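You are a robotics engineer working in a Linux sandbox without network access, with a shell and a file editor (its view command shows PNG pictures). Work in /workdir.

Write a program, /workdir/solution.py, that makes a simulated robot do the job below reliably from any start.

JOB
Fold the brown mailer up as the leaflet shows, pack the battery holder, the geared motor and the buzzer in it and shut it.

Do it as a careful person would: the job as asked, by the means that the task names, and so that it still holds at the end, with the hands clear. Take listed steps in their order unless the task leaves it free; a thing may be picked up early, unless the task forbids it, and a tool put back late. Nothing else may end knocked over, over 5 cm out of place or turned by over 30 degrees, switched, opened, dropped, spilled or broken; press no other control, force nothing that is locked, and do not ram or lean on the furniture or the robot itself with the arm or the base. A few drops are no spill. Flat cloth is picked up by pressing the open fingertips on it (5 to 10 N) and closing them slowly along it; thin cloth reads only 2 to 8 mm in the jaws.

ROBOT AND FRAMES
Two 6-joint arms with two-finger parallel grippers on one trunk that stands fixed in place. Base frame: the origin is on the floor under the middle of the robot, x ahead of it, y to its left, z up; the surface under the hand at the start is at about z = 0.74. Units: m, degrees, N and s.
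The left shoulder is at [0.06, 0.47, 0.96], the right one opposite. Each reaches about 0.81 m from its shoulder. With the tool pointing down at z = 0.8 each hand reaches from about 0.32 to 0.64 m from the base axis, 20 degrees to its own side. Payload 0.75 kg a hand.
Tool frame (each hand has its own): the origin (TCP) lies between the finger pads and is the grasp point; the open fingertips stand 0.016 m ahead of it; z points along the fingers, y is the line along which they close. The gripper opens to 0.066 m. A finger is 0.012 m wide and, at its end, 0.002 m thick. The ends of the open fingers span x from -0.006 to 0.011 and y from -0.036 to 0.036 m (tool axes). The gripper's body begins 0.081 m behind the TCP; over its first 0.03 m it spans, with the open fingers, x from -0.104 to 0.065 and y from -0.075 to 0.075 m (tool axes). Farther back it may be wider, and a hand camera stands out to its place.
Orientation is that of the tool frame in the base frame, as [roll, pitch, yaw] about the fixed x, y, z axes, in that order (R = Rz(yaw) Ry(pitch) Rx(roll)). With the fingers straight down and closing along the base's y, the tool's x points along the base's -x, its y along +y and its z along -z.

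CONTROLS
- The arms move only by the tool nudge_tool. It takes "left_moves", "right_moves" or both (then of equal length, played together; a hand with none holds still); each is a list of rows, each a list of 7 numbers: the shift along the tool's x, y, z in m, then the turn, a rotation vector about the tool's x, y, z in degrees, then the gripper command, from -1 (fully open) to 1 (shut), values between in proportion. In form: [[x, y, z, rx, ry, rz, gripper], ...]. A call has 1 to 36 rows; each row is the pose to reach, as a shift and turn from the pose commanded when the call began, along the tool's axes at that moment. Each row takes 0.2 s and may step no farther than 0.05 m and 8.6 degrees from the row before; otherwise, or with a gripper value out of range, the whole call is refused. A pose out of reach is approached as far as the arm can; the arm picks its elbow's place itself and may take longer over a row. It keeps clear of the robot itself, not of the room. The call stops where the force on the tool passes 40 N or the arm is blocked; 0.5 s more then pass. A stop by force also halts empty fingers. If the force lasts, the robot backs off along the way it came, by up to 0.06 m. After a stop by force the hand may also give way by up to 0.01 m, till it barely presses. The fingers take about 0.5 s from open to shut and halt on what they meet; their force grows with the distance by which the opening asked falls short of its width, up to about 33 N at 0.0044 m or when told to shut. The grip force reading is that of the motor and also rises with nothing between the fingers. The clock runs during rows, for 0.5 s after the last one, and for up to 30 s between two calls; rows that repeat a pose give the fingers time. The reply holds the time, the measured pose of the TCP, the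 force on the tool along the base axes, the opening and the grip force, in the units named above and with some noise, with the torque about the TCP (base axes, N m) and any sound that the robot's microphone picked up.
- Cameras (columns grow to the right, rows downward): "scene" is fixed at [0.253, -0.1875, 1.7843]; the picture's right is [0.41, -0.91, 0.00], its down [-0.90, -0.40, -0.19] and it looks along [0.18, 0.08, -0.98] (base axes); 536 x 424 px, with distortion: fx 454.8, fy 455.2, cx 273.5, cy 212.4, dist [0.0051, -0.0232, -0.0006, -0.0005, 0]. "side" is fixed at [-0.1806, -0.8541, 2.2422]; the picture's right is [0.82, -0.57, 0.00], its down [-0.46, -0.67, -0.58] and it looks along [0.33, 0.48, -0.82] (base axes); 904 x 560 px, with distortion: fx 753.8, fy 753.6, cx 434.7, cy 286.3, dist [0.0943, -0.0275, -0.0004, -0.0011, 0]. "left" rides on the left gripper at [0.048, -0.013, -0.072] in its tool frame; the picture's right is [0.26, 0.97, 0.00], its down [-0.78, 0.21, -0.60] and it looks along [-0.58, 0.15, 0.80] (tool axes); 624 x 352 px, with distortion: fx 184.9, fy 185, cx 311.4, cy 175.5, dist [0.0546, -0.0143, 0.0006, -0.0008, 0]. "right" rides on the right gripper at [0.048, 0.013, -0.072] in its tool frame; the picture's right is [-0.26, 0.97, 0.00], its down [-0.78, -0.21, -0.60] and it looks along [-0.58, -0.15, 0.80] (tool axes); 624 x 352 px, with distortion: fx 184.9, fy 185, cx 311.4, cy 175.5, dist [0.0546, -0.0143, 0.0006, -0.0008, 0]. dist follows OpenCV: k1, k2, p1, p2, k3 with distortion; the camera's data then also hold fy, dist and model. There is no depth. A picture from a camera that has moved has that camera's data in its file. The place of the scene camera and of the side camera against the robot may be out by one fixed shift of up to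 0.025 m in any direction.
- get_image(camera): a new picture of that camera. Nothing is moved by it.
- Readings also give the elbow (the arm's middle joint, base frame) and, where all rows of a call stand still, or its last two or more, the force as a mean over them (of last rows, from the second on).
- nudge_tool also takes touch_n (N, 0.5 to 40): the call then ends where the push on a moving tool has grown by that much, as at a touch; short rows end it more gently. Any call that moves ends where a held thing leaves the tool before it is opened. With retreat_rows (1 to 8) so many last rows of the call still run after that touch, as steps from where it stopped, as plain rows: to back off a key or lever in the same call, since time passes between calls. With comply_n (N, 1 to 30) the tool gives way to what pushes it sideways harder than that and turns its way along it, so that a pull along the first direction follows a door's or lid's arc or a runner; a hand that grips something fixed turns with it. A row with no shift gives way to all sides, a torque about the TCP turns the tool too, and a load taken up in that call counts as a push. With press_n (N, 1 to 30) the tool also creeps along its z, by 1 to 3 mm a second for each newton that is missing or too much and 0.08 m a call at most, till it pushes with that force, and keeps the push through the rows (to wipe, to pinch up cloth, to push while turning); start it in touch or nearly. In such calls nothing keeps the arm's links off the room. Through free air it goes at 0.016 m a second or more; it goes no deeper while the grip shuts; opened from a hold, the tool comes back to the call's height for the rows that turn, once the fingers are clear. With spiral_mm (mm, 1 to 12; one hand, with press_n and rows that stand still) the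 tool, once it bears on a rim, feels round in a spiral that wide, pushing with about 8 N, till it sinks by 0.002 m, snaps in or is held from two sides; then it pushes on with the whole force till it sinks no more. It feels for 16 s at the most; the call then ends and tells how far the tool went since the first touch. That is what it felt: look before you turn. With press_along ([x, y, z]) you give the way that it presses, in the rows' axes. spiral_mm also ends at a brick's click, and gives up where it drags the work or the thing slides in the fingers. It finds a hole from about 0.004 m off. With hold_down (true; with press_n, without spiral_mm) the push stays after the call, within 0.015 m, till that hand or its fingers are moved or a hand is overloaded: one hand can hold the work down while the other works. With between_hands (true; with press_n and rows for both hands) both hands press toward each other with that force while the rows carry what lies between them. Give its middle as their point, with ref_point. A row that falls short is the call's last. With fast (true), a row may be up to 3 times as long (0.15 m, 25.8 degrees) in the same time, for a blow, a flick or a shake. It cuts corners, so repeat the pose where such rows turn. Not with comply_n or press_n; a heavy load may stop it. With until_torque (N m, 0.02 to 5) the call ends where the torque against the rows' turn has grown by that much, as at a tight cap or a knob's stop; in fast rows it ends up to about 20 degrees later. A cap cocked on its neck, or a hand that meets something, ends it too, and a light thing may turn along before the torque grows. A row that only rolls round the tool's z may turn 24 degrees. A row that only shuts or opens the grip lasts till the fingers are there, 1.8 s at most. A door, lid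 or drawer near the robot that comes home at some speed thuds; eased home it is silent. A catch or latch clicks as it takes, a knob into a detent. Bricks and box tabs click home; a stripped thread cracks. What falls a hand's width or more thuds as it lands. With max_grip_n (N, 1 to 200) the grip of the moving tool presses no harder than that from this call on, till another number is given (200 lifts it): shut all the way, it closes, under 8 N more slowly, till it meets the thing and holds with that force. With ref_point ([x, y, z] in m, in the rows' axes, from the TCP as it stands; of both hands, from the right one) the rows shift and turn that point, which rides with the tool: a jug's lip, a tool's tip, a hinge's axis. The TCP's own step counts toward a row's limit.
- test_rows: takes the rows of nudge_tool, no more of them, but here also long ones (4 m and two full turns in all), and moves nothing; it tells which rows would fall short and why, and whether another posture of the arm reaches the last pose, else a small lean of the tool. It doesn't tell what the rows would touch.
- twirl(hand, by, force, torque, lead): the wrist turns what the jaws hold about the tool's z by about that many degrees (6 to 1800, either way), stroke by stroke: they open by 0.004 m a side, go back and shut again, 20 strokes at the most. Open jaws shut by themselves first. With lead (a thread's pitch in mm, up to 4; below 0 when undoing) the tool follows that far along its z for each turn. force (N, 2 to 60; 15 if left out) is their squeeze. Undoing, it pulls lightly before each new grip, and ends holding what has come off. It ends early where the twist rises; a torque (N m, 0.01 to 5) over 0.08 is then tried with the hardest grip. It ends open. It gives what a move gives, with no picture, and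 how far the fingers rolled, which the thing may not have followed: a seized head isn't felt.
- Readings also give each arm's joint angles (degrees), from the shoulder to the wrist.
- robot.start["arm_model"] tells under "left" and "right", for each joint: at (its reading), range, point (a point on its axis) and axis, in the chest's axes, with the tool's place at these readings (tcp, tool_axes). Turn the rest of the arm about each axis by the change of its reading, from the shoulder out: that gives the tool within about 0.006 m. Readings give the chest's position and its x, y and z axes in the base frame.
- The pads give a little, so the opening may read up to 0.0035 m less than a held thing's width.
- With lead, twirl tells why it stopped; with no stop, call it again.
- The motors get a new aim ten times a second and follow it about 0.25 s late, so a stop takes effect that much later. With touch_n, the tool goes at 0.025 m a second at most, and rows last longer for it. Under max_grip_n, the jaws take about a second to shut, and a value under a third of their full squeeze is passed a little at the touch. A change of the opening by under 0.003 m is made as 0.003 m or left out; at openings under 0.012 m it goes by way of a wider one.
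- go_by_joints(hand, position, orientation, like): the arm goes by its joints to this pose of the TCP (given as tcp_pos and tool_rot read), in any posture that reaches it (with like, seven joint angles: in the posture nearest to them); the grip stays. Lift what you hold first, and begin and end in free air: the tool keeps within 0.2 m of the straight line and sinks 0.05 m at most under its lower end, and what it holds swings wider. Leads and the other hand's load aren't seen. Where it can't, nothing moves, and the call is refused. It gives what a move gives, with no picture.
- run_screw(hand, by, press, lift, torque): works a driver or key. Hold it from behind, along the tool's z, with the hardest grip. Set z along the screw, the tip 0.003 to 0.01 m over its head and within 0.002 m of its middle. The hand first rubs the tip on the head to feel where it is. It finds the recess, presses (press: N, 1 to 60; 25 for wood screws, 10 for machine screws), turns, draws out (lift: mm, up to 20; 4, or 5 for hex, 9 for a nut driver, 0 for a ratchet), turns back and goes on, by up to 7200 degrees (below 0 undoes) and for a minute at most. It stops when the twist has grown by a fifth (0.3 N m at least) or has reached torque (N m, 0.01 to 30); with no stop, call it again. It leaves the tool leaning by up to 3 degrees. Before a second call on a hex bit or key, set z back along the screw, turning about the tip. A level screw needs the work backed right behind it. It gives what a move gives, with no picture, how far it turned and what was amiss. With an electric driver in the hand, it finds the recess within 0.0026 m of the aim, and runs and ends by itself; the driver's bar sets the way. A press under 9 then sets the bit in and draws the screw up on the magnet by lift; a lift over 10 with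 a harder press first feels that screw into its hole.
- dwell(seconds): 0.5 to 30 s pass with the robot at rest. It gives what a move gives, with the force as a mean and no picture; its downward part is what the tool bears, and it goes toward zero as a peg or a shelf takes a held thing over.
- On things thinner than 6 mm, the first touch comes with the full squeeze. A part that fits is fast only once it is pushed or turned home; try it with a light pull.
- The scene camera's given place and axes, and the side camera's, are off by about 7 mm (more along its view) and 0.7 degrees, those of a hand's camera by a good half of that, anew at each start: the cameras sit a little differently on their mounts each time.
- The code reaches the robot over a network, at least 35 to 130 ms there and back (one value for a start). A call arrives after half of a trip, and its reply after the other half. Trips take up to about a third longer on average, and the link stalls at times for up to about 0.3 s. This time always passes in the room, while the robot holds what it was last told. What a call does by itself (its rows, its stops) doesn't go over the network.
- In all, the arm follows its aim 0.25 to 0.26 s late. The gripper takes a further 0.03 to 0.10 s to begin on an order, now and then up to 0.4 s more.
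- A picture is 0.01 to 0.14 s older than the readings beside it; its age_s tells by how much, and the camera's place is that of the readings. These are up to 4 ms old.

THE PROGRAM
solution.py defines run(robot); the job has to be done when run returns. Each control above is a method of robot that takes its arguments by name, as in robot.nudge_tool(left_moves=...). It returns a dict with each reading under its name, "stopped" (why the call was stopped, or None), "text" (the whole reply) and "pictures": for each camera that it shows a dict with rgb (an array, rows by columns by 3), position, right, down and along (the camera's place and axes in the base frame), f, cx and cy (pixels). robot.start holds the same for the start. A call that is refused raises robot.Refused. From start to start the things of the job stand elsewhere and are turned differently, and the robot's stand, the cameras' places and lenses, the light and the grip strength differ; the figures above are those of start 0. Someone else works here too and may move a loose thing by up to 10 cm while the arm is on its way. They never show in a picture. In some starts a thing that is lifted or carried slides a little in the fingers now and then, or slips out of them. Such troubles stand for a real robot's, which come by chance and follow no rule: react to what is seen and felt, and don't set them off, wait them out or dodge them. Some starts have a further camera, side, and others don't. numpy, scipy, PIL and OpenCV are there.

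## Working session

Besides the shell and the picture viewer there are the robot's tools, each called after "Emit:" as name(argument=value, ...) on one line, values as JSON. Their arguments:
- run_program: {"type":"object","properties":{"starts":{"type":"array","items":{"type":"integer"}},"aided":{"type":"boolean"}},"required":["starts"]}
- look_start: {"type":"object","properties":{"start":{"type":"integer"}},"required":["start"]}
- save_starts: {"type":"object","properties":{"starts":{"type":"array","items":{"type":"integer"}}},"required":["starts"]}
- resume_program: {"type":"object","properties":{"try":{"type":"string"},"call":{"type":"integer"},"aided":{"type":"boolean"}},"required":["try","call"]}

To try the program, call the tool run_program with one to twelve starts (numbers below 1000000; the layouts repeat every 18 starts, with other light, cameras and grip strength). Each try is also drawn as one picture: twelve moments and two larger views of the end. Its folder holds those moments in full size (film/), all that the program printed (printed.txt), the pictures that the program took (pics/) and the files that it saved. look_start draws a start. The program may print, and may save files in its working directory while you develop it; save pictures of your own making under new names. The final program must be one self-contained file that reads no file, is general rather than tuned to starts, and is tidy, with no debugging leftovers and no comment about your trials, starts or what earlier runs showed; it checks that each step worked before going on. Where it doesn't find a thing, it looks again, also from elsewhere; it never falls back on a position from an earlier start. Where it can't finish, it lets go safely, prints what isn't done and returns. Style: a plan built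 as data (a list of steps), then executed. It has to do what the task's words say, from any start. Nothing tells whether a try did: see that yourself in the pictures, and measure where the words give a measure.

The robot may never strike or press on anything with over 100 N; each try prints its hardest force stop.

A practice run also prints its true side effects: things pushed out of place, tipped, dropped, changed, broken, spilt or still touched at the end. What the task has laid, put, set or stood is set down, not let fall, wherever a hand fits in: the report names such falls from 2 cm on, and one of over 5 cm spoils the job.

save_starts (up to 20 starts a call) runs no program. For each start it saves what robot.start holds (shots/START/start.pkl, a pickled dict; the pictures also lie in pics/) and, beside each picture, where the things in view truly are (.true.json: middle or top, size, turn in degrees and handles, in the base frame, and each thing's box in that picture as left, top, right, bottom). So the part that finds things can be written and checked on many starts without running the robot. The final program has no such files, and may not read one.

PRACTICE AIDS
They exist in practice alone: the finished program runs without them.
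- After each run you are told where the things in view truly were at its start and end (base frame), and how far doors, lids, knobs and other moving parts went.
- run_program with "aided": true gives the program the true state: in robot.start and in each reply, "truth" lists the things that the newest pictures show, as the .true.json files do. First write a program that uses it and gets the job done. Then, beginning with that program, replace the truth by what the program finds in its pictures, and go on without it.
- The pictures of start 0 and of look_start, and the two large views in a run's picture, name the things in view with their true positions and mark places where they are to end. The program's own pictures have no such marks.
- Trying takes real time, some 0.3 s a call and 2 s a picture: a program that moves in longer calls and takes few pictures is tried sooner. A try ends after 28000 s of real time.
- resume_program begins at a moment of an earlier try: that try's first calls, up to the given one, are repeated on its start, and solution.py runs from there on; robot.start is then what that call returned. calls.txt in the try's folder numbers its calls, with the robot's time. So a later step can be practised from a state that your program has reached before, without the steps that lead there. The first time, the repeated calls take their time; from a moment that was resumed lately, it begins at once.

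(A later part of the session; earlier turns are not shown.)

```bash
cd /workdir/dev; for f in harness util move card ops side exp29; do echo "#### $f"; cat $f.py; done
```

```text
#### harness
import pickle, os, time
DRY=False
np.set_printoptions(precision=1, suppress=True, linewidth=200)
class Spy:
    def __init__(s, robot, n=0): s.r = robot; s.n = n; s.start = robot.start; s.Refused = robot.Refused; s.truth = {}; s.log = []; s.rig = None
    def __getattr__(s, name):
        def f(**kw):
            r = getattr(s.r, name)(**kw); s.n += 1
            if name == 'get_image': pickle.dump((r['pictures'][kw['camera']], r.get('truth')), open('p%03d_%s.pkl' % (s.n, kw['camera']), 'wb'))
            if name == 'get_image': s.truth = {t['name'].replace('brown mailer ', ''): t for t in r.get('truth', [])}
            if name == 'nudge_tool' and getattr(s, 'rig', None):
                s.log.append({h: dict(n=s.n, cmd=a.q_cmd.copy(), aim=a.q_aim.copy(), side=a.side.copy(), pos=r[h + '_tcp_pos'], rot=r[h + '_tool_rot'], q=r[h + '_joint angles'], f=r[h + '_ft_force'], m=r[h + '_torque']) for h, a in s.rig.arm.items()}); pickle.dump(s.log, open('log.pkl', 'wb'))
            open('texts.txt','a').write('[%d] %s\n'%(s.n,r['text']))
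            for l in r['text'].split('\n'):
                if any(w in l for w in ('sound','heard','click','short','reach','itself','stopped')): print('   [%d] %s' % (s.n, l[:300]))
            return r
        return f
def checkpoint(rig, name, **state):
    import sys, types
    m = types.ModuleType(__name__); m.__dict__.update(globals()); sys.modules[__name__] = m
    spy = rig.robot; rig.robot = None
    pickle.dump((rig, spy.n, state), open('ck_%s.pkl' % name, 'wb')); rig.robot = spy
    print('CHECKPOINT', name, 'call', spy.n)
class _U(pickle.Unpickler):
    def find_class(s, m, n): return globals()[n] if n in globals() and not m.startswith(('numpy', 'scipy')) else super().find_class(m, n)
def restore(robot, path):
    rig, n, state = _U(open(path, 'rb')).load(); rig.robot = Spy(robot, n); rig.robot.rig = rig
    return rig, state
SHORT = {'front wall': 'F', 'back wall': 'Bk', 'lid': 'lid', 'tuck flap': 'tuck'}
def short(n): return SHORT.get(n) or ''.join(w[0] for w in n.split()).upper()
def show(rig, tag, cams=('scene',), B=None):
    T = {}
    for c in cams: rig.look(c); T.update(rig.robot.truth)
    m = T.get('brown mailer'); s = ''
    if m: s = 'M%s %s t%s' % (m['centre'], m['yaw'], m['tilt'])
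    print('[%d] %s:' % (rig.robot.n, tag), s, ' '.join('%s=%.1f' % (short(n), t['now']) for n, t in sorted(T.items()) if 'now' in t and abs(t['now']) > 0.15))
    return T
def truthB(tr):
    m = [t for t in tr if t['name'] == 'brown mailer'][0]
    return flat(m['centre'][0], m['centre'][1], np.radians(m['yaw']))
def true_angles(T):
    ren={'front wall':'front','back wall':'back','tuck flap':'tuck'}
    return {ren.get(n,n.replace(' wall top',' top').replace(' wall','').replace(' lid wing',' wing')):t['now'] for n,t in T.items() if 'now' in t}
def overlay(v,T,F,g):
    im=v.rgb[...,::-1].copy()
    for i,n in enumerate(NAMES):
        O=PANELS[n][3]; O=np.concatenate([np.linspace(a,b,8) for a,b in zip(O,np.roll(O,-1,0))]); X=apply(inv(T)@F[i],np.c_[O,0*O[:,0]+MID]); uv=v.pixel(X); ok=(X[:,2]>0.01)&(np.hypot(X[:,0],X[:,1])<2.05*X[:,2])
        for k in range(len(O)-1):
            if ok[k] and ok[k+1]: cv2.line(im,tuple((uv[k]*8).astype(int).tolist()),tuple((uv[k+1]*8).astype(int).tolist()),(255,0,0),1,cv2.LINE_AA,3)
    if g:
        r=((v.project(moved(F,g['panel'],g['p']),T)-g['uv'])*g['n']).sum(1)
        for u,e,s in zip(g['uv'],r,g['sigma']): cv2.circle(im,tuple(u.round().astype(int).tolist()),1,(0,255,0) if abs(e)<2.2*s else (0,0,255),-1)
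    if im.shape[1]!=624:
        c=v.project(F[0][:3,3][None]+[0,0,0.03],T)[0]; im=cv2.warpAffine(im,np.array([[.6,0,c[0]-187],[0,.6,c[1]-115]]),(624,352),flags=cv2.WARP_INVERSE_MAP|cv2.INTER_CUBIC)
    return im
def gauge(rig):
    if not hasattr(rig,'G'):
        import json
        _,_,st=_U(open('/workdir/runs/005_start14/ck_cal.pkl','rb')).load()
        rig.G=st['B']@inv(truthB(json.load(open('/workdir/shots/14/pics/000_scene.true.json'))['things']))
    return rig.G
def cheat(rig,tag,cams=('side',)):
    T=show(rig,tag,cams)
    if 'brown mailer' in T: rig.B=gauge(rig)@truthB(T.values()); rig.ang={**getattr(rig,'ang',{}),**true_angles(T)}
    return T
def state(rig,h,finger=None): return '%s F%s'%(tip_of(rig,h,work(rig.B),finger)*1e3,felt(rig.arm[h]))
def rel(rig,h,name,finger=None):
    W=work(rig.B); p=apply(W,tip_of(rig,h,W,finger)*[OWN[h],1,1]); return apply(inv(rig.B@frames(rig.ang)[name]),p)*1e3
#### util
def tip_pose(B,p,z,x,off):
    T=B@tool_pose(p,z,x); return T@pose(p=-np.array(off))
def relocate(rig,h,B):
    v=rig.look(h); f=register(v,inv(B)@v.T,reaches=(16,10,6,4,3),prior=(0.004,0.01)); L=whiten(f['H'])
    D=lambda x:B@pose(rz(x[2]),[x[0],x[1],0])
    x,_=solve(lambda x:L@log6(inv(D(x)@f['C'])@v.T),np.zeros(3),[0.05,0.05,0.2],np.zeros(3),100)
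    print('reloc',x[:2]*1e3,np.degrees(x[2]).round(2),len(f['r']),(abs(f['r'])<1.2).sum()); return D(x)
#### move
from collections import namedtuple
TABLE = 0.74; OPEN = 0.066; TIP = np.array([0.0035, 0, 0.0153]); OWN = {'left': -1, 'right': 1}; OTHER = {'left': 'right', 'right': 'left'}
X_, Y_, Z_ = np.eye(3)
def sind(a): return np.sin(np.radians(a))
def cosd(a): return np.cos(np.radians(a))
def way(az, el): return np.array([cosd(el) * cosd(az), cosd(el) * sind(az), -sind(el)])
Stop = namedtuple('Stop', 'T width push')
def stop(h, B, p, z, x, w=0.0, finger=None, push=(0, 0, 0)):
    """a fingertip's place, the tool's axes, the opening and the force to exert, in the box frame with X toward the hand's own side"""
    m = np.array([OWN[h], 1, 1]); T = tool_pose(m * p, m * z, m * np.asarray(x, float)); off = TIP.copy()
    if finger is not None: off[1] = np.sign(T[:3, 1] @ (m * finger)) * (w / 2 + 0.001)
    T = B @ T @ pose(p=-off); F = B[:3, :3] @ (m * push)
    return Stop(T, w, np.r_[F, np.cross(T[:3, :3] @ off, F)])
def jacobian(h, q):
    c = chain(h, q); axes = [c[j][:3, k] for j, k in enumerate((2, 1, 1, 2, 1, 2))]
    return np.array([np.r_[np.cross(a, c[5][:3, 3] - T[:3, 3]), a] for a, T in zip(axes, c)]).T
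GIVE = np.radians([0.75, 0.15, 0.16, 0.8, 0.35, 2.0])
def order(a, q, push):
    load = jacobian(a.h, q).T @ push; g = gravity(a.h, q); want = q + GIVE * load
    a.side = np.clip(a.side + (want - getattr(a, 'want', a.q_aim)) / np.radians(0.1), -1, 1); a.q_aim, a.want, a.push = q, want, push
    a.q_cmd = want - SAG * g + (PLAY + PLAY_LOAD * np.abs(g)) * a.side + a.bias
    return fk(a.h, a.q_cmd)
def felt(a):
    load = (a.want - a.q) / GIVE; W = GIVE / np.radians([0.15, 0.25, 0.25, 0.3, 0.25, 1.0]); J = jacobian(a.h, a.q)[:3].T
    return np.linalg.lstsq(J * W[:, None], load * W, rcond=None)[0]
def tip_of(rig, h, B, finger=None):
    a = rig.arm[h]; m = np.array([OWN[h], 1, 1]); T = inv(B) @ a.tool(); off = TIP.copy()
    if finger is not None: off[1] = np.sign(T[:3, 1] @ (m * finger)) * (a.width / 2 + 0.001)
    return m * apply(T, off)
def balls(a, q, w):
    """the hand and forearm as balls"""
    T = a.tool(q); c = chain(a.h, q + a.x[12:]); out = []
    for s in (1, -1):
        out += [(0.0035 - 0.075 * t, s * (w / 2 + 0.001 + 0.27 * t), 0.0153 - t, 0.005 + 0.2 * t) for t in (0.005, 0.02, 0.04, 0.06, 0.074)]
    out += [(x, y, z, 0.02) for x in (-0.015, 0.015) for y in (-0.055, -0.02, 0.02, 0.055) for z in (-0.1, -0.125)]
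    out += [(-0.08, 0, -0.105, 0.027), (-0.05, 0, -0.125, 0.025), (0.048, 0, -0.09, 0.022), (0, 0, -0.16, 0.04), (0, 0, -0.2, 0.045)]
    out = np.array(out); P = apply(T, out[:, :3]); e, wr = c[2][:3, 3], c[3][:3, 3]
    return np.r_[P, [wr + (e - wr) * t for t in (0.2, 0.4, 0.6, 0.8, 1)]], np.r_[out[:, 3], [0.04] * 5]
def gaps(rig, qs, ws):
    b = {h: balls(rig.arm[h], qs[h], ws[h]) for h in HANDS}; (P, r), (Q, u) = b['left'], b['right']
    hands = (np.linalg.norm(P[:, None] - Q[None], axis=2) - r[:, None] - u[None]).min()
    P, r = np.r_[P, Q], np.r_[r, u]; body = r > 0.0199
    deck = (np.hypot(np.maximum(P[:, 0] - 0.176, 0), np.maximum(np.abs(P[:, 2] - 0.88) - 0.025, 0)) - r).min()
    return np.array([hands, deck, (P[body, 2] - r[body] - TABLE).min()])
def now_row(a): return np.r_[a.q_aim, (1 - a.grip) / 2 * OPEN, getattr(a, 'push', np.zeros(6))]
def line(a, q, A, T, n):
    """joint aims for n even steps from pose A to T; the hand rolls the long way round where the short one passes its limit"""
    d = T[:3, 3] - A[:3, 3]; lean = Rot.align_vectors([T[:3, 2]], [A[:3, 2]])[0].as_rotvec(); out = []
    roll = rotvec((Rot.from_rotvec(lean).as_matrix() @ A[:3, :3]).T @ T[:3, :3])[2]; share = np.arange(1, n + 1) / n
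    for k in share:
        q = a.joints(pose(Rot.from_rotvec(lean * k).as_matrix() @ A[:3, :3] @ rz(roll * k), A[:3, 3] + d * k), q)
        if q is None: raise Trouble('the %s hand cannot reach its aim' % a.h)
        out.append(q)
    out = np.array(out); out[:, 5] -= share * 2 * np.pi * np.round(q[5] / (2 * np.pi))
    if (out < Q_LO + 0.02).any() or (out > Q_HI - 0.02).any(): raise Trouble('the %s hand cannot reach its aim %s' % (a.h, np.degrees(out[-1])))
    return out
def rows_for(rig, h, stops, step, turn=6.0):
    a = rig.arm[h]; q = a.q_aim; e0 = now_row(a)[6:]; out = []
    for T, w, push in stops:
        A = a.tool(q); e = np.r_[w, push]; first = rotvec(A[:3, :3].T @ a.tool(line(a, q, A, T, 8)[0])[:3, :3])
        n = int(max(np.linalg.norm(T[:3, 3] - A[:3, 3]) / step, 8 * np.degrees(np.linalg.norm(first)) / turn, abs(w - e0[0]) / 0.02, np.linalg.norm(e[1:4] - e0[1:4]) / 4)) + 1
        for k, q in enumerate(line(a, q, A, T, n), 1): out.append(np.r_[q, e0 + (e - e0) * k / n])
        e0 = e
    return np.array(out)
def run_rows(rig, paths, **kw):
    n = max(len(p) for p in paths.values()); now = {h: now_row(rig.arm[h]) for h in HANDS}
    paths = {h: np.stack([np.interp(np.arange(1, n + 1) / n * len(p), np.arange(len(p) + 1), c) for c in np.r_[[now[h]], p].T], 1) for h, p in paths.items()}
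    for i in range(0, n, 36):
        moves = {}
        for h, p in paths.items():
            a = rig.arm[h]; back = inv(a.cmd); rows = []
            for row in p[i:i + 36]:
                a.cmd = order(a, row[:6], row[7:]); v = log6(back @ a.cmd); a.grip = float(np.clip(1 - 2 * row[6] / OPEN, -1, 1)); rows.append(np.r_[v[:3], np.degrees(v[3:]), a.grip].tolist())
            moves[h + '_moves'] = rows
        rig.take(rig.robot.nudge_tool(**moves, **kw))
        if rig.reply['stopped'] or 'out of reach' in rig.reply['text']: raise Trouble(rig.reply['stopped'] or 'short')
def go(rig, h, stops, step=0.01, **kw): run_rows(rig, {h: rows_for(rig, h, stops, step)}, **kw)
def both(rig, stops, step=0.01, **kw): run_rows(rig, {h: rows_for(rig, h, s, step) for h, s in stops.items()}, **kw)
def fly(rig, stops): both(rig, {h: s if isinstance(s, list) else [s] for h, s in stops.items()}, 0.03)
def settle(rig, h, tol=0.0008, tries=4):
    a = rig.arm[h]
    for k in range(tries):
        if np.linalg.norm(a.tool()[:3, 3] - a.aim()[:3, 3]) < tol: return
        e = a.q_aim - a.q; big = np.abs(e) > np.radians([0.06, 0.06, 0.08, 0.2, 0.12, 0.4])
        turn = big & (np.sign(e) * a.side < 0.5)
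        a.side = np.where(big, np.sign(e), a.side); a.bias = a.bias + np.where(big & ~turn, 0.9 * e, 0)
        run_rows(rig, {h: np.array([now_row(a)] * 2)})
def wait(rig, t): rig.take(rig.robot.dwell(seconds=t))
#### card
MID = 0.0015
def panels():
    """name: (parent, a point of the crease, the way the panel lies from it, outline), all in the flat blank"""
    both = lambda half: np.r_[half, (np.array(half) * [-1, 1])[::-1]]
    P = {'base': (None, (0, 0), (0, 0), both([(98.3, -59), (98.3, 59)])),
         'front': ('base', (0, -59), (0, -1), both([(3, -116.5), (9, -121), (11, -127), (95, -127), (95, -59)])),
         'back': ('base', (0, 59), (0, 1), both([(95, 59), (95, 127)])),
         'lid': ('back', (0, 127), (0, 1), both([(87.5, 127), (87.5, 241)])),
         'tuck': ('lid', (0, 241), (0, 1), both([(81.5, 241), (81.5, 288), (77, 298), (66, 303)]))}
    ear = np.array([(95, 62), (145, 62), (148, 65), (148, 111.5), (124, 124), (95, 124.5)])
    half = {'outer': ('base', 98.3, [(98.3, -60), (166.3, -60), (166.3, 60), (98.3, 60)]),
            'top': ('outer', 166.3, [(166.3, -57), (173.2, -57), (173.2, 57), (166.3, 57)]),
            'inner': ('top', 173.2, [(173.2, -57), (240, -53), (240, 53), (173.2, 57)]),
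            'front ear': ('front', 95, (ear * [1, -1])[::-1]), 'back ear': ('back', 95, ear),
            'wing': ('lid', 87.5, [(87.5, 130), (100, 132.5), (113, 141), (128, 156), (144, 180), (144.3, 213), (87.5, 236)])}
    for h, s in OWN.items():
        for name, (parent, x, outline) in half.items():
            P[h + ' ' + name] = (h + ' ' + parent if parent in half else parent, (s * x, 0), (s, 0), (np.array(outline) * [s, 1])[::s])
    return {n: (parent, np.r_[np.array(at) * 1e-3, MID], np.cross(np.r_[way, 0], [0, 0, 1.]), np.array(outline) * 1e-3) for n, (parent, at, way, outline) in P.items()}
PANELS = panels()
def frames(angles):
    """where each panel of the flat blank goes in the box frame, for these crease angles in degrees"""
    out = {}
    for name, (parent, at, axis, outline) in PANELS.items():
        R = Rot.from_rotvec(axis * np.radians(angles.get(name, 0.0))).as_matrix()
        out[name] = out[parent] @ pose(R, at - R @ at) if parent else np.eye(4)
    return out
def on(name, angles, x, y, lift=0.0):
    """a point of a panel, lift outside its outer face; sides are given as the right one"""
    return apply(frames(angles)[name], [x, y, -lift])
#### ops
DEBUG=1
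def hold(rig,h,B,X,Y,az=180,el=62,x=(0,-1,0),N=22,w=0.0,over=0.04,brace=0):
    H=lambda z,f=0:stop(h,B,[X,Y,z],way(az,el),x,w,push=(-brace*f/N,0,-f))
    go(rig,h,[H(over),H(0.012)],0.02); go(rig,h,[H(0.004),H(0.0036,N)],0.004)
    return lambda: go(rig,h,[H(0.004),H(over)],0.015)
def peel(rig,h,B,edge,r,Y,top=36,N=11,el=82,x=(0,-1,0)):
    def A(p,t=0,f=0,out=0,up=0):
        u=np.array([cosd(t),0,sind(t)])
        return stop(h,B,p+r*(u-X_)+out*u+up*Z_,way(180,el),x,OPEN,X_,-f*u)
    p=np.array([edge+0.001,Y,0.0006])
    go(rig,h,[A(p,out=0.005,up=0.03),A(p,out=0.005,up=0.008)],0.02);go(rig,h,[A(p,out=0.004)],0.005); settle(rig,h,0.0007,2)
    go(rig,h,[A(p),A(p,f=N/2)],0.003)
    for k in range(2):
        p[:2]=tip_of(rig,h,B,X_)[:2]; go(rig,h,[A(p,f=N)])
        if DEBUG: print('  anchor',p*1e3,tip_of(rig,h,B,X_)*1e3,felt(rig.arm[h]))
    if DEBUG:
        for t in np.linspace(0,top,5)[1:]:
            go(rig,h,[A(p,t,N)],0.004); show(rig,'  peel %d %s %s'%(t,tip_of(rig,h,B,X_)*1e3,felt(rig.arm[h])),(h,))
    else: go(rig,h,[A(p,t,N) for t in np.linspace(0,top,6)[1:]],0.004)
    go(rig,h,[A(p,top),A(p,top,out=0.014),A(p,top,out=0.014,up=0.02)],0.01)
def wall_axes(s,t): return np.array([0,s*cosd(t),sind(t)]),np.array([0,-s*sind(t),cosd(t)])
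def scoop(h,B,s,t,X,r=0.048,dz=0.0,N=0.0,g0=0.0):
    u,n=wall_axes(s,t); b=np.interp(t,[0,30,100],[31,22,8]); g=np.interp(t,[0,60,100],[g0,0.28,0.36])
    p=np.array([X,s*0.059,MID+dz])+r*u-0.0025*n; p[2]=max(p[2],0.001)
    return stop(h,B,p,-(np.sqrt(1-min(g,0)**2-sind(b)**2)*X_+sind(b)*n+g*u),-u,OPEN,-n,(-N,0,0))
def sweep(h,B,s,t,X=0.085,r=0.056,back=0.0,N=0.0):
    u,n=wall_axes(s,t); p=np.array([X,s*0.059,MID])+r*u-(0.0015+np.hypot(0.005*sind(t),0.002*cosd(t))+back)*n
    el=np.interp(p[2],[0.02,0.06],[36,20])
    return stop(h,B,p,way(180,el),-Y_,0.0,push=N*n)
def stand(h,B,X,Y,z,N=0.0,lean=0.0,x=-Y_):
    return stop(h,B,[X,Y,z],-cosd(lean)*Z_+sind(lean)*x,x,OPEN,push=(0,0,-N))
def pin(rig,h,X,Y,N=24,over=0.04,**kw):
    S=lambda z,N=0:stand(h,rig.B,X,Y,z,N,**kw)
    go(rig,h,[S(over),S(0.012)],0.02); go(rig,h,[S(0.004),S(0.0034,N)],0.004)
    return lambda: go(rig,h,[S(0.004),S(over)],0.015)
def heading(B): return np.arctan2(B[1,0],B[0,0])
def drag(rig,h,G,Y=0.0):
    B=rig.B; up=pin(rig,h,0,Y,12)
    mid=lambda t:flat(*(B[:2,3]*(1-t)+G[:2,3]*t),heading(B)*(1-t)+heading(G)*t)
    go(rig,h,[stand(h,mid(t),0,Y,0.0034,12) for t in (0.25,0.5,0.75,1)],0.008); rig.B=G; up()
def lookout(h,B): return stop(h,B,[0.14,-0.05,0.13],way(180,62),-Y_,OPEN)
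def shove(h,B,s,t,X,r=0.052,w=OPEN,el=32,N=0.0,inward=0.0,dz=0.0):
    """the lower finger, coming from the side, behind a front (s=-1) or back wall that stands at t degrees"""
    u,n=wall_axes(s,t); p=np.array([X,s*0.059,MID+dz])+r*u-(0.0015+0.005*abs(sind(t))+0.001*abs(cosd(t)))*n; p[2]=max(p[2],0.001)
    return stop(h,B,p,way(180,el),-Y_,w,-Z_,N*n-inward*X_)
def work(B): return B@pose(rz(-np.pi/2*np.round(heading(B)/(np.pi/2)+1)))
def ray(t): return np.array([cosd(t),0,sind(t)])
def flap(h,W,X0,r,Y,t,el,s=0.0,N=0.0,F=0.0,w=0.03,up=0.0):
    """the outer finger at the edge of a flap that is hinged at X0 and stands at t degrees, its tip s past the edge"""
    p=np.array([X0,Y,MID+up])+r*ray(t)-s*ray(max(t,el-6))-np.interp(s,[0,0.01],[0.0013,0.0028])*ray(t+90)
    return stop(h,W,p,way(180,el),-Y_,w,X_,F*ray(t+90)-N*ray(t))
def catch(rig,h,W,X0,r,Y,N):
    A=lambda X0,Y,**k:flap(h,W,X0+0.001,r,Y,0,80,**k)
    go(rig,h,[A(X0+0.006,Y,up=0.03),A(X0+0.006,Y,up=0.008)],0.025);go(rig,h,[A(X0+0.005,Y)],0.005); settle(rig,h,0.0007,2)
    go(rig,h,[A(X0,Y),A(X0,Y,N=N/2)],0.003)
    for k in range(2):
        p=tip_of(rig,h,W,X_); go(rig,h,[A(p[0]-r-0.001,p[1],N=N)])
    if DEBUG: print('  anchor',tip_of(rig,h,W,X_)*1e3,felt(rig.arm[h]))
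    return p[0]-r,p[1]
def shift(rig,goals,spots,el=70,N=15):
    """drags the box with both hands' shut fingertips; spots: where each hand presses, in the box frame"""
    def S(h,B,z,N=0,A=None):
        p=apply(B,[*spots[h],0]); W=flat(p[0],p[1],-np.pi/2); f=-N*Z_
        if A is not None: f=f+0.5*N*unit((p-apply(A,[*spots[h],0]))@W[:3,:3]+1e-9)*[OWN[h],1,0]
        return stop(h,W,[0,0,z],way(180,el)-np.interp(p[0],[0.2,0.36],[0.45,0])*Y_,-Y_,push=f)
    B=rig.B; both(rig,{h:[S(h,B,0.05),S(h,B,0.012)] for h in HANDS},0.03); both(rig,{h:[S(h,B,0.004),S(h,B,0.003,N)] for h in HANDS},0.004)
    way_=[flat(*(A[:2,3]*(1-t)+G[:2,3]*t),heading(A)*(1-t)+heading(G)*t) for A,G in zip([B]+goals,goals) for t in (0.25,0.5,0.75,1)]
    both(rig,{h:[S(h,G,0.003,N,A) for A,G in zip([B]+way_,way_)] for h in HANDS},0.008); rig.B=B=goals[-1]
    both(rig,{h:[S(h,B,0.003,N),S(h,B,0.004),S(h,B,0.05)] for h in HANDS},0.015)
def rest(h,B,x=-Y_): return stop(h,B,[0.24,0,0.11],way(180,50),x,OPEN)
def handle(h,B,t,X=0.0,el=90,w=0.0,up=0.0,N=0.0,r=0.036):
    """the fingers astride the front wall, which stands at t degrees"""
    u,n=wall_axes(-1,t)
    return stop(h,B,np.array([X,-0.059,MID+up])+r*u,-sind(el)*u-cosd(el)*X_,X_,w,push=-N*Z_)
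def between(A,G,t): return flat(*(A[:2,3]*(1-t)+G[:2,3]*t),heading(A)*(1-t)+heading(G)*t)
def foot(h,B,z,N=0.0): return stop(h,B,[0.158,0,z],way(180,46),X_,OPEN,push=-N*Z_)
def behind(h,B,t,lid,F=0.0,off=0.0,out=0.0):
    k=lambda *v:np.interp(t,[45,95,120,145],v); ang={'back':t,'lid':lid}; n=frames(ang)['lid'][:3,2]
    return stop(h,B,on('lid',ang,k(0.11,0.09,0.075,0.075)+out,0.059+k(0.105,0.095,0.085,0.085),k(0.01,0.004,0.003,0.003)+off),way(k(188,205,205,195),k(12,12,20,30)),-Z_,push=F*n)
def nudge(h,B,wall,w,t,F=0.0,off=0.0,out=0.0):
    """the shut fingers on the outside of an ear that stands at t degrees, its wall at w"""
    s=1 if wall=='back' else -1; name='right %s ear'%wall; ang={wall:w,name:t}
    p=on(name,ang,0.138,s*0.0705,np.interp(t,[0,30,90,150],[0.009,0.005,0.0005,0.004])+off)
    return stop(h,B,p+out*X_+out*0.6*Z_,way(180-t*0.08 if s>0 else 186,38),-Y_,push=F*frames(ang)[name][:3,2])
def astride(h,B,o,roll,gap=0.0,shut=False,up=0.0,out=0.0):
    """one finger behind the outer side wall (at o degrees), the other on the inner wall, which is rolled over by roll degrees"""
    rho=np.interp(roll,[60,180],[0.034,0.054]); Y=np.interp(roll,[60,180],[0.004,0.012]); top=np.interp(roll,[0,30,105],[0,20,90]); ang={'right outer':o,'right top':top,'right inner':roll-top}; P=on('right inner',ang,0.1732+rho,Y,0.001+gap)
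    el=np.interp(roll,[50,90,130,160],[34,56,80,88]); w=0.06 if o<90 else min((0.1008+gap-P[0])/sind(el)-0.002,0.064)
    skew=np.interp(el,[55,80],[0,35])
    return stop(h,B,P+up*Z_+out*X_+w*shut/2*way(0,90-el),cosd(skew)*way(180,el)+sind(skew)*Y_,-Y_,0.0 if shut else w,-X_)
def pry(h,W,t,w,N=0.0,up=0.0):
    """the inner fingertip on the lid beside the tuck's crease, the outer one at the tuck's edge"""
    return stop(h,W,[0.238,0,0.003+up],way(180,88.3+t),-Y_,0.064,-X_,-N*Z_)._replace(width=w)
#### side
def side(rig,f,b):
    B=rig.B; A=rig.ang; t=90; O,T,I=[f+' '+n for n in ('outer','top','inner')]; cams=('scene',f)
    H=lambda t,**k:handle(b,B,t,0.035,66,**{'r':0.04,**k}); U=lambda X,z:stop(f,B,[X,-0.02,z],way(180,40),-Y_,OPEN,X_)
    fly(rig,{b:rest(b,B,X_),f:rest(f,B)}); fly(rig,{b:H(t,w=0.04,r=0.1),f:[U(0.28,0.03),U(0.275,0.012)]})
    go(rig,b,[H(t,w=0.04)],0.015); go(rig,b,[H(t)]*4,max_grip_n=20); go(rig,b,[H(90,up=0.016)],0.008); A['front']=87
    B=rig.B=flat(0.37,0,-np.pi/2); both(rig,{b:[H(90,up=0.016)],f:[U(0.255,0.002)]}); go(rig,f,[U(0.217,0.002)]); go(rig,b,[H(90),H(90,N=10)],0.005); cheat(rig,'down',cams); B0,B=B,rig.B
    L=lambda t,F=2:flap(f,B,0.0983,0.1417,-0.02,t,np.interp(t,[10,96],[40,28]),0.025,0,F,np.interp(t,[30,90],[OPEN,0.04]))
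    for t in (48,96):
        go(rig,f,[L(u) for u in range(t-40,t+1,8)],0.012); A[O]=min(t,90)
    R=lambda r,F=3:stop(f,B,on('right inner',{'right outer':90,'right top':r/2,'right inner':r/2},0.215,-0.02,0.0015),way(180,np.interp(r,[20,90],[28,30])),-Y_,0.04,X_,F*ray(180+r))
    go(rig,f,[R(r) for r in (30,45,60,75,85)],0.008); A[T]=A[I]=45
    S=lambda *a,**k:astride(f,B,*a,**k)
    wait(rig,5); C=lambda o,r:stop(f,B,on('right inner',{'right outer':o,'right top':r},0.2072,0.004,0.001),way(180,32),-Y_)
    go(rig,f,[C(90,80),C(90,80),C(70,60),C(48,42),S(45,40)],0.01); A[O]=45; A[T]=40; A[I]=0; show(rig,'let go',cams); checkpoint(rig,'go'+f,B0=B0); roll(rig,f,b,B0)
def roll(rig,f,b,B0):
    B=rig.B; A=rig.ang; O,T,I=[f+' '+n for n in ('outer','top','inner')]; cams=(f,); S=lambda *a,**k:astride(f,B,*a,**k); H=lambda t,**k:handle(b,B0,t,0.035,66,**{'r':0.04,**k})
    for seq in (((60,45),(75,50),(89.9,54)),((90,65),(90,78),(90,90)),((90,103),(90,116),(90,130)),((90,145),(90,160),(90,170))):
        go(rig,f,[S(*a) for a in seq],0.006); A[O]=90; A[T]=A[I]=seq[-1][1]/2; show(rig,'roll %d w=%.4f'%(seq[-1][1],rig.arm[f].width),cams)
    go(rig,f,[S(90,180,shut=True)]*6,max_grip_n=200); A[T]=A[I]=90; show(rig,'shut w=%.4f %s'%(rig.arm[f].width,rig.reply.get(f+'_finger_force')),cams)
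    go(rig,f,[S(90,180,shut=True)._replace(push=np.array([0,0,-25.,0,0,0]))]); show(rig,'press',cams); go(rig,f,[S(90,180,shut=True),S(90,180,gap=0.01)]); show(rig,'open',cams)
    go(rig,b,[H(90),H(90,w=0.03),H(90,w=0.03),H(90,w=0.03,r=0.09),rest(b,B,X_)],0.02,max_grip_n=200)
    go(rig,f,[S(90,180,gap=0.01)]*3+[S(90,180,gap=0.01,up=0.055),S(90,180,gap=0.01,up=0.065,out=0.08)],0.015)
    cheat(rig,'free',cams); checkpoint(rig,f)
#### exp29
def run(robot):
    rig,st=restore(robot,'/workdir/runs/032_start14/ck_R.pkl'); f='right'; b='left'; W=work(rig.B); P=lambda *a,**k:pry(b,W,*a,**k); cams=('scene',b)
    fly(rig,{b:[P(0,OPEN,up=0.05),P(0,OPEN,up=0.012)]}); go(rig,b,[P(0,OPEN,up=0.004)],0.004); settle(rig,b,0.0005,3)
    go(rig,b,[P(0,OPEN),P(0,OPEN,20)],0.003); print(state(rig,b,X_),state(rig,b,-X_))
    go(rig,b,[P(0,0,20)]*2,max_grip_n=13); show(rig,'shut %.4f '%rig.arm[b].width+state(rig,b,X_),cams[1:])
    for t in (12,34):
        go(rig,b,[P(t,0,16)],0.004); rig.ang['tuck']=t; show(rig,'%d %.4f '%(t,rig.arm[b].width)+state(rig,b,-X_),cams[1:])
    go(rig,b,[P(12,0,16),P(12,OPEN,10),P(12,OPEN),P(12,OPEN,up=0.03)],0.01,max_grip_n=13); rig.ang['tuck']=10; cheat(rig,'pried',cams)
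    if rig.ang['tuck']<4: return
    up=hold(rig,f,W,0.015,0,el=58); cheat(rig,'held'); W=work(rig.B)
    U=lambda h,X,Y,z:stop(h,W,[X,Y,z],way(180,40),-Y_,OPEN,X_)
    go(rig,b,[U(b,0.335,0,0.025),U(b,0.312,0,0.002)],0.02,max_grip_n=200); settle(rig,b,0.001,2); go(rig,b,[U(b,0.286,0,0.002)])
    L=lambda t,F=1.7:flap(b,W,0.059,0.244,0,t,np.interp(t,[0,30,110],[40,26,20]),np.interp(t,[30,70],[0.019,0.03]),0,F,OPEN)
    for t in (30,70,110):
        go(rig,b,[L(u) for u in range(max(t-32,6),t+1,8)],0.015); rig.ang['back']=t-8; show(rig,'%d '%t+state(rig,b,X_),('side',))
    wait(rig,8); go(rig,b,[L(u,0) for u in range(102,39,-10)],0.025); rig.ang['back']=54; up(); cheat(rig,'free',('side','scene'))
    checkpoint(rig,'bk1')
```

```bash
cd /workdir/dev; for f in exp20 exp21 exp23 exp24 exp25 exp27 exp28 clear dry v; do echo "#### $f"; cat $f.py; done
```

```text
#### exp20
def run(robot):
    rig,st=restore(robot,'/workdir/runs/010_start14/ck_std.pkl'); rig.B=st['B']; rig.ang={}
    h='right'; o='left'
    shift(rig,[flat(0.32,-0.01,np.radians(-80)),flat(0.32,-0.0,np.radians(-40)),flat(0.35,-0.06,0)],{'left':(-0.12,0.09),'right':(0.12,-0.09)}); cheat(rig,'turned')
    for k in range(2):
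        if abs(heading(rig.B))>0.1: shift(rig,[flat(0.35,-0.06,0)],{'left':(-0.12,0.09),'right':(0.12,-0.09)}); cheat(rig,'turned')
    W=work(rig.B); go(rig,h,[stop(h,W,[0.16,-0.03,0.05],way(180,80),-Y_,0.03)],0.03)
    checkpoint(rig,'R')
    up=hold(rig,o,W,0.007,-0.03,el=60,N=24); cheat(rig,'held'); W=work(rig.B)
    X0,Y=catch(rig,h,W,0.059,0.068,-0.03,13)
    for t,el,s,N,F in ((8,70,0,13,2),(17,56,0,12,4),(32,45,0.004,9,5),(55,42,0.016,4,5),(90,40,0.018,0,6),(120,38,0.018,0,6),(150,38,0.018,0,6)):
        t0=rig.ang.get('front',0) if DRY else t-15
        go(rig,h,[flap(h,W,X0 if t<40 else 0.059,0.068,Y,u,el,s,N,F) for u in ([t-15,t] if t>60 else [t])],0.006); rig.ang['front']=t; show(rig,'%d '%t+state(rig,h,X_),('side',))
    wait(rig,30); go(rig,h,[flap(h,W,0.059,0.068,Y,t,38,0.018) for t in (135,120,105,90,75)],0.012); rig.ang['front']=90; up(); cheat(rig,'free')
    checkpoint(rig,'F')
#### exp21
def run(robot):
    rig,st=restore(robot,'/workdir/runs/032_start14/ck_R.pkl'); f='right'; b='left'; W=work(rig.B); A=rig.ang
    go(rig,b,[stop(b,W,[0.31,0,0.05],way(180,80),-Y_,0.03)],0.03)
    up=hold(rig,f,W,0.015,0,el=58); cheat(rig,'held'); W=work(rig.B)
    X0,Y=catch(rig,b,W,0.059,0.244,0,9); P=lambda t,N,out=0:flap(b,W,X0+out,0.244-0.007*(t/28)**2,Y,t,80+0.6*t,0,N,min(N,1.2))
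    go(rig,b,[P(t,9) for t in (7,14,21,28)],0.01); rig.ang['back']=28; cheat(rig,'top',('side','scene')); print(rel(rig,b,'tuck',X_))
    go(rig,b,[P(t,5) for t in (21,14,8)]+[P(8,0),P(8,0,0.02)],0.015); rig.ang['back']=3; cheat(rig,'free',('side','scene'))
    if rig.ang['back']+rig.ang.get('lid',0)<1.3: return
    U=lambda h,X,Y,z:stop(h,W,[X,Y,z],way(180,40),-Y_,OPEN,X_)
    go(rig,b,[U(b,0.335,0,0.02),U(b,0.315,0,0.002)],0.02); settle(rig,b,0.001,2); go(rig,b,[U(b,0.292,0,0.002)])
    L=lambda t,F=1.7:flap(b,W,0.059,0.244,0,t,np.interp(t,[0,40,110],[40,30,20]),0.03,0,F,OPEN)
    for t in (30,70,110):
        go(rig,b,[L(u) for u in range(max(t-32,6),t+1,8)],0.015); rig.ang['back']=t; show(rig,'%d '%t+state(rig,b,X_),('side',))
    wait(rig,5); go(rig,b,[L(u,0) for u in range(102,39,-10)],0.025); rig.ang['back']=52; up(); cheat(rig,'free',('side','scene'))
    checkpoint(rig,'bk1'); W=work(rig.B); t=rig.ang['back']+0.72*rig.ang.get('lid',0)
    go(rig,f,[U(f,0.16,-0.04,0.09),U(f,0.18,-0.04,0.02)],0.03)
    K=lambda r,t:stop(b,W,0.059*X_+r*ray(t),way(180,85),-Y_)
    go(rig,b,[K(0.28,t-14),K(0.28,t+9),K(0.22,t+7)],0.03); go(rig,b,[K(0.22,t-7)],0.008); cheat(rig,'rocked')
    go(rig,f,[U(f,0.145,-0.04,0.003),U(f,0.108,-0.04,0.003)]); go(rig,b,[K(0.22,t+7)]); rig.ang['front']=11; cheat(rig,'under')
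    up=hold(rig,b,W,0.011,0.014,el=76,N=24); cheat(rig,'held'); W=work(rig.B)
    E=lambda t,F=6:flap(f,W,0.059,0.068,-0.04,t,np.interp(t,[15,90,150],[40,28,30]),0.018,0,F,np.interp(t,[30,90],[OPEN,0.03]))
    for t in (30,60,90,120,150):
        go(rig,f,[E(t-15),E(t)],0.006); rig.ang['front']=t; show(rig,'%d '%t+state(rig,f,X_),('side',))
    wait(rig,30); go(rig,f,[E(t,0) for t in (135,120,105,90,75)],0.012); rig.ang['front']=90; up(); cheat(rig,'free')
    checkpoint(rig,'F')
#### exp23
def run(robot):
    rig,st=restore(robot,'/workdir/runs/038_start14/ck_F.pkl'); f='right'; b='left'; W=work(rig.B); B=rig.B; t=rig.ang['front']
    both(rig,{b:[stop(b,W,[0.011,0.014,0.2],way(180,76),-Y_),stop(b,W,[0.3,0,0.26],way(180,70),-Y_,OPEN)],f:[stop(f,W,[0.12,-0.04,0.07],way(180,35),-Y_,0.03),stop(f,W,[0.14,0,0.12],-Z_,-Y_,0.03)]},0.03)
    fly(rig,{f:handle(f,B,t,w=0.03,r=0.1)})
    go(rig,f,[handle(f,B,t,w=0.03)],0.015); settle(rig,f,0.001,2); go(rig,f,[handle(f,B,t)]*4,max_grip_n=20); cheat(rig,'pinched %.4f'%rig.arm[f].width)
    G=flat(0.345,0,-np.pi/2)
    go(rig,f,[handle(f,between(B,G,k),t,up=0.012) for k in (0,0.25,0.5,0.75,1)],0.012); rig.B=G; show(rig,'carried',('side',))
    go(rig,f,[handle(f,G,t)],0.005); go(rig,f,[handle(f,G,t,w=0.03)]*3+[handle(f,G,t,w=0.03,r=0.1)],0.015,max_grip_n=200); cheat(rig,'down')
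    checkpoint(rig,'std')
    B=rig.B; t0=rig.ang['back']; lid=rig.ang['lid']
    go(rig,f,[stop(f,B,[0.2,0,0.13],way(180,50),X_)],0.03)
    fly(rig,{b:foot(b,B,0.06)}); 
    S=behind(f,B,t0,lid,off=0.02); back=lambda S,d:S._replace(T=pose(p=B[:3,0]*d*OWN[f])@S.T)
    both(rig,{b:[foot(b,B,0.012)],f:[back(S,0.11),S]},0.025); go(rig,b,[foot(b,B,0.005),foot(b,B,0.004,22)],0.004); cheat(rig,'held'); B=rig.B
    for t in (70,100,120,135,146):
        go(rig,f,[behind(f,B,u,np.interp(u,[120,146],[lid+6,2]),4) for u in ((t+t0)/2,t)],0.012); t0=rig.ang['back']=t; show(rig,'%d '%t+state(rig,f),('side',))
    wait(rig,30); go(rig,f,[behind(f,B,u,lid) for u in (130,115,100,85,68)],0.02); rig.ang['back']=85; go(rig,f,[back(behind(f,B,68,lid),0.11)],0.03)
    go(rig,b,[foot(b,B,0.005),foot(b,B,0.05)],0.015); cheat(rig,'free',('side','scene'))
    checkpoint(rig,'walls')
#### exp24
def run(robot):
    rig,st=restore(robot,'/workdir/runs/039_start14/ck_std.pkl'); f='right'; b='left'
    B=rig.B; t0=rig.ang['back']; lid=rig.ang['lid']
    go(rig,f,[stop(f,B,[0.2,0,0.13],way(180,50),X_)],0.03)
    fly(rig,{b:foot(b,B,0.06)}); 
    both(rig,{b:[foot(b,B,0.012)],f:[behind(f,B,t0,lid,0,0.012,o) for o in (0.07,0)]},0.025); go(rig,b,[foot(b,B,0.005),foot(b,B,0.004,22)],0.004); cheat(rig,'held'); B=rig.B
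    for t in (70,100,120,135,146):
        go(rig,f,[behind(f,B,u,np.interp(u,[120,146],[lid+6,2]),4) for u in ((t+t0)/2,t)],0.012); t0=rig.ang['back']=t; show(rig,'%d '%t+state(rig,f),('side',))
    wait(rig,30); go(rig,f,[behind(f,B,u,lid) for u in (130,115,100,85,70)],0.02); rig.ang['back']=85; go(rig,f,[behind(f,B,70,lid,out=0.09)],0.03)
    go(rig,b,[foot(b,B,0.005),foot(b,B,0.05)],0.015); cheat(rig,'free',('side','scene'))
    checkpoint(rig,'walls')
#### exp25
def run(robot):
    rig,st=restore(robot,'/workdir/runs/040_start14/ck_walls.pkl'); rig.ang['back']=84.3; ALL=('side','scene')
    for f,b in (('right','left'),('left','right')):
        B=rig.B; A=rig.ang
        fly(rig,{b:rest(b,B,X_),f:rest(f,B)}); fly(rig,{b:foot(b,B,0.05),f:nudge(f,B,"back",A["back"],0,0,0.012,0.06)})
        go(rig,b,[foot(b,B,0.012)],0.025); go(rig,b,[foot(b,B,0.005),foot(b,B,0.004,22)],0.004); cheat(rig,'held'); B=rig.B; A=rig.ang
        for wall in ('back','front'):
            n='%s %s ear'%(f,wall); E=lambda *a:nudge(f,B,wall,A[wall],*a); t0=A.get(n,0)
            go(rig,f,[E(t0,0,0.012,0.04),E(t0,0,0.012)],0.025)
            for t in (50,100,150):
                go(rig,f,[E(u,3) for u in np.linspace(t0,t,5)[1:]],0.008); t0=A[n]=t
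                if DRY or t==150 or f=="right": show(rig,'%d '%t+state(rig,f),(f,))
            wait(rig,30); go(rig,f,[E(u) for u in (135,120,100,80)]+[E(80,0,0,0.07)],0.02); A[n]=90
        go(rig,b,[foot(b,B,0.005),foot(b,B,0.05)],0.015); cheat(rig,'free',ALL+(f,))
    checkpoint(rig,'ears')
#### exp27
def run(robot):
    rig,st=restore(robot,'/workdir/runs/046_start14/ck_goright.pkl'); f='right'; b='left'; B=rig.B; rig.ang['right outer']=42
    S=lambda *a,**k:astride(f,B,*a,**k); K=lambda X,Y:stop(f,B,[X,Y,0.125],way(180,25),-Y_)
    go(rig,f,[S(30,30),K(0.23,0.02),K(0.17,0.095),K(0.125,0.095)],0.02); go(rig,f,[K(0.125,0.047)],0.006); rig.ang['back']=91; show(rig,'push',(f,'scene'))
    go(rig,f,[K(0.125,0.09),K(0.17,0.09),K(0.23,0.02),S(28,28),S(45,40)],0.012); rig.ang['back']=85; cheat(rig,'seated',(f,'scene'))
    checkpoint(rig,'seated',**st); roll(rig,f,b,st['B0'])
#### exp28
def run(robot):
    rig,st=restore(robot,'/workdir/runs/047_start14/ck_right.pkl'); side(rig,'left','right')
#### clear
import numpy as np
from scipy.spatial import ConvexHull
def _box(x,y,z): return np.array([(a,b,c) for a in x for b in y for c in z],float)
def _parts(h,w):
    P={}; w=w*500
    sec=lambda t,x0,x1,y0,y1:_box((x0,x1),(w+y0,w+y1),(15.3-t,))
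    for s,n in ((1,'+'),(-1,'-')):
        P['tip'+n]=np.r_[sec(0,-1.4,8.3,0,1.9),sec(6,-3.5,9.5,.6,4.5)]*[1,s,1]
        P['fin'+n]=np.r_[sec(6,-3.5,9.5,.6,4.5),sec(32,-13,15,3,16)]*[1,s,1]
        P['root'+n]=np.r_[sec(32,-13,15,3,16),sec(55,-25,25,5,26),sec(96,-23,23,5,24)]*[1,s,1]
    c=13 if h=='right' else -13
    P['rail']=_box((-22,22),(-75,75),(-81,-104)); P['block']=_box((-38,22),(-32,32),(-104,-215)); P['hump']=np.r_[_box((-38,),(-21,21),(-112,-133)),_box((-108,),(-21,21),(-94,-118))]; P['cam']=_box((44,66),(c-11,c+11),(-66,-89))
    return {k:v*1e-3 for k,v in P.items()}
_C={}
def parts(h,w):
    k=(h,round(w*1e3))
    if k not in _C:
        out={}
        for n,V in _parts(h,k[1]*1e-3).items():
            H=ConvexHull(V); E=np.unique(H.equations.round(6),axis=0); pts=[V]
            for s in H.simplices:
                for a,b in ((0,1),(1,2),(0,2)): pts.append(np.linspace(V[s[a]],V[s[b]],int(np.linalg.norm(V[s[a]]-V[s[b]])/0.006)+2))
            out[n]=(E,np.unique(np.concatenate(pts).round(4),axis=0))
        _C[k]=out
    return _C[k]
def sdf(E,P): return (P@E[:,:3].T+E[:,3]).max(1)
def cloud(PANELS):
    import cv2
    out={}
    for n,(par,at,ax,O) in PANELS.items():
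        e=np.concatenate([np.linspace(a,b,int(np.linalg.norm(a-b)/0.002)+1) for a,b in zip(O,np.roll(O,-1,0))])
        g=np.array([(x,y) for x in np.arange(O[:,0].min(),O[:,0].max(),0.004) for y in np.arange(O[:,1].min(),O[:,1].max(),0.004) if cv2.pointPolygonTest((O*1e3).astype(np.float32),(x*1e3,y*1e3),False)>0]).reshape(-1,2)
        p=np.r_[e,g]; out[n]=np.c_[p,0*p[:,0]+0.0015]
    return out
#### dry
# offline dry run of solution.py: joint ranges and clearances per call
import sys,os,io
sys.path.insert(0,'/workdir/dev'); from clear import *
os.chdir('/tmp'); G={'__name__':'sol'}; exec(open('/workdir/solution.py').read(),G); np=G['np']; apply,inv,HANDS=G['apply'],G['inv'],G['HANDS']
class Fake:
    start={}; Refused=Exception
class DSpy:
    def __init__(s,robot,n=0): s.n=n; s.truth={}; s.Refused=Exception
    def __getattr__(s,name):
        if name.startswith('__'): raise AttributeError(name)
        def f(**kw): s.n+=1; return dict(stopped=None,text='')
        return f
G['Spy']=DSpy; G['DRY']=True
def take(s,r):
    s.reply=r
    for a in s.arm.values(): a.q=a.q_aim.copy(); a.width=(1-a.grip)/2*0.066
G['Rig'].take=take; G['Rig'].look=lambda s,c:None
G['relocate']=lambda rig,h,B,*a,**k:B
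CL=cloud(G['PANELS']); pend=[]
def flush(rig):
    if not pend: return
    n,paths,now,B0,a0=pend.pop(); N=max(len(p) for p in paths.values()); a1=rig.ang; near={}
    def note(k,d,lim,f):
        if d<lim and d<near.get(k[:2],(9,))[0]: near[k[:2]]=(d,k[2],f)
    for k in sorted(set(np.linspace(0,N-1,min(N,7)).round().astype(int))):
        f=(k+1)/N; F=G['frames']({j:a0.get(j,0)*(1-f)+a1.get(j,0)*f for j in set(a0)|set(a1)}); B=B0 if np.allclose(B0,rig.B) else None; H={}
        for h in HANDS:
            row=now[h] if h not in paths else np.array([np.interp(f*len(paths[h]),np.arange(len(paths[h])+1),c) for c in np.r_[[now[h]],paths[h]].T])
            wr=G['chain'](h,row[:6])[3][:3,3]; note((h[0],'DECK','wrist'),np.hypot(max(wr[0]-0.176,0),max(abs(wr[2]-0.882)-0.02,0))-0.07,0.012,f)
            H[h]=(rig.arm[h].tool(row[:6]),parts(h,row[6]))
        for h,(T,PP) in H.items():
            for pn,(E,pts) in PP.items():
                W=apply(T,pts)
                if not pn.startswith('tip'): note((h[0],'table',pn),W[:,2].min()-0.74,0.0 if pn[:3]=='fin' else 0.004,f)
                note((h[0],'deck',pn),np.maximum(W[:,0]-0.176,np.abs(W[:,2]-0.882)-0.02).min(),0.008,f)
                if h=='left':
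                    Q=apply(inv(H['right'][0]),W)
                    for qn,(E2,_) in H['right'][1].items(): note(('l','HAND',pn+'/'+qn),sdf(E2,Q).min(),0.010,f)
            if B is None or (h not in paths and a0==a1): continue
            for name,C in CL.items():
                Q=apply(inv(T)@B@F[name],C)
                for pn,(E,pts) in PP.items(): note((h[0],name,pn),sdf(E,Q).min()-0.0015,0.003,f)
    q=' '.join('%s%s'%(h[0],np.degrees(p[-1,:6]).round().astype(int).tolist()) for h,p in paths.items()).replace(', ',' ') if '-v' in sys.argv else ''
    q5=min(np.degrees(np.abs(p[:,4]).min()) for p in paths.values()); q3=min(np.degrees(p[:,2].min()) for p in paths.values())
    s=' '.join('%s.%s:%s %.0f@%.1f'%(h,p,G['short'](n) if ' ' in n else n,d*1e3,f) for (h,n),(d,p,f) in near.items() if not (p[:3]=='tip' and d>-0.002 and '-t' not in sys.argv))+(' q5=%.0f'%q5 if q5<20 else '')+(' q3=%.0f'%q3 if q3<40 else '')
    if s or q: print('  ',n,q,s)
def show(rig,tag,*a,**k): flush(rig); print('[%d]'%rig.robot.n,tag.split('[')[0]); return {}
G['show']=show; G['checkpoint']=lambda *a,**k:None; G['gaps']=lambda *a:np.ones(3)
rr=G['run_rows']
def run_rows(rig,paths,**kw):
    flush(rig); G['last']=rig
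    if not hasattr(rig,'ang'): rig.ang={}
    pend.append((rig.robot.n+1,paths,{h:G['now_row'](rig.arm[h]) for h in HANDS},rig.B.copy(),dict(rig.ang))); rr(rig,paths,**kw)
G['run_rows']=run_rows
try: G['run'](Fake())
finally: flush(G['last'])
#### v
# usage: v.py RUNPREFIX cols scale n1 n2 ... (call numbers; a-b for range)
import sys,glob,pickle,os;sys.path.insert(0,'/workdir/dev')
from mont import *
if os.path.exists('/tmp/a.png'): os.remove('/tmp/a.png')
d=sorted(glob.glob('/workdir/runs/'+sys.argv[1]+'*'))[-1]; ims=[]
for a in sys.argv[4:]:
    cam=''
    if ':' in a: a,cam=a.split(':')
    r=a.split('-')
    for n in range(int(r[0]),int(r[-1])+1):
        for f in glob.glob(d+'/p%03d_%s*.pkl'%(n,cam)):
            p,_=pickle.load(open(f,'rb')); im=p['rgb'][...,::-1].copy()
            if 'side' in f or 'scene' in f:
                X=np.array([0.36,0,0.8])-p['position']; u=p['f']*np.array([X@p['right'],X@p['down']])/(X@p['along'])+[p['cx'],p['cy']]
                k=1.25*p['f']/(X@p['along'])/500; im=cv2.warpAffine(im,np.array([[k*.64,0,u[0]-312*k*.64],[0,k*.64,u[1]-176*k*.64]]),(624,352),flags=cv2.WARP_INVERSE_MAP|cv2.INTER_CUBIC)
                im=(255*(im/255.)**0.8).astype(np.uint8)
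            cv2.putText(im,f.split('/')[-1][1:-4],(3,18),0,0.7,(0,0,255),2); ims.append(im)
mont(ims,'/tmp/a.png',int(sys.argv[2]),float(sys.argv[3]))
```

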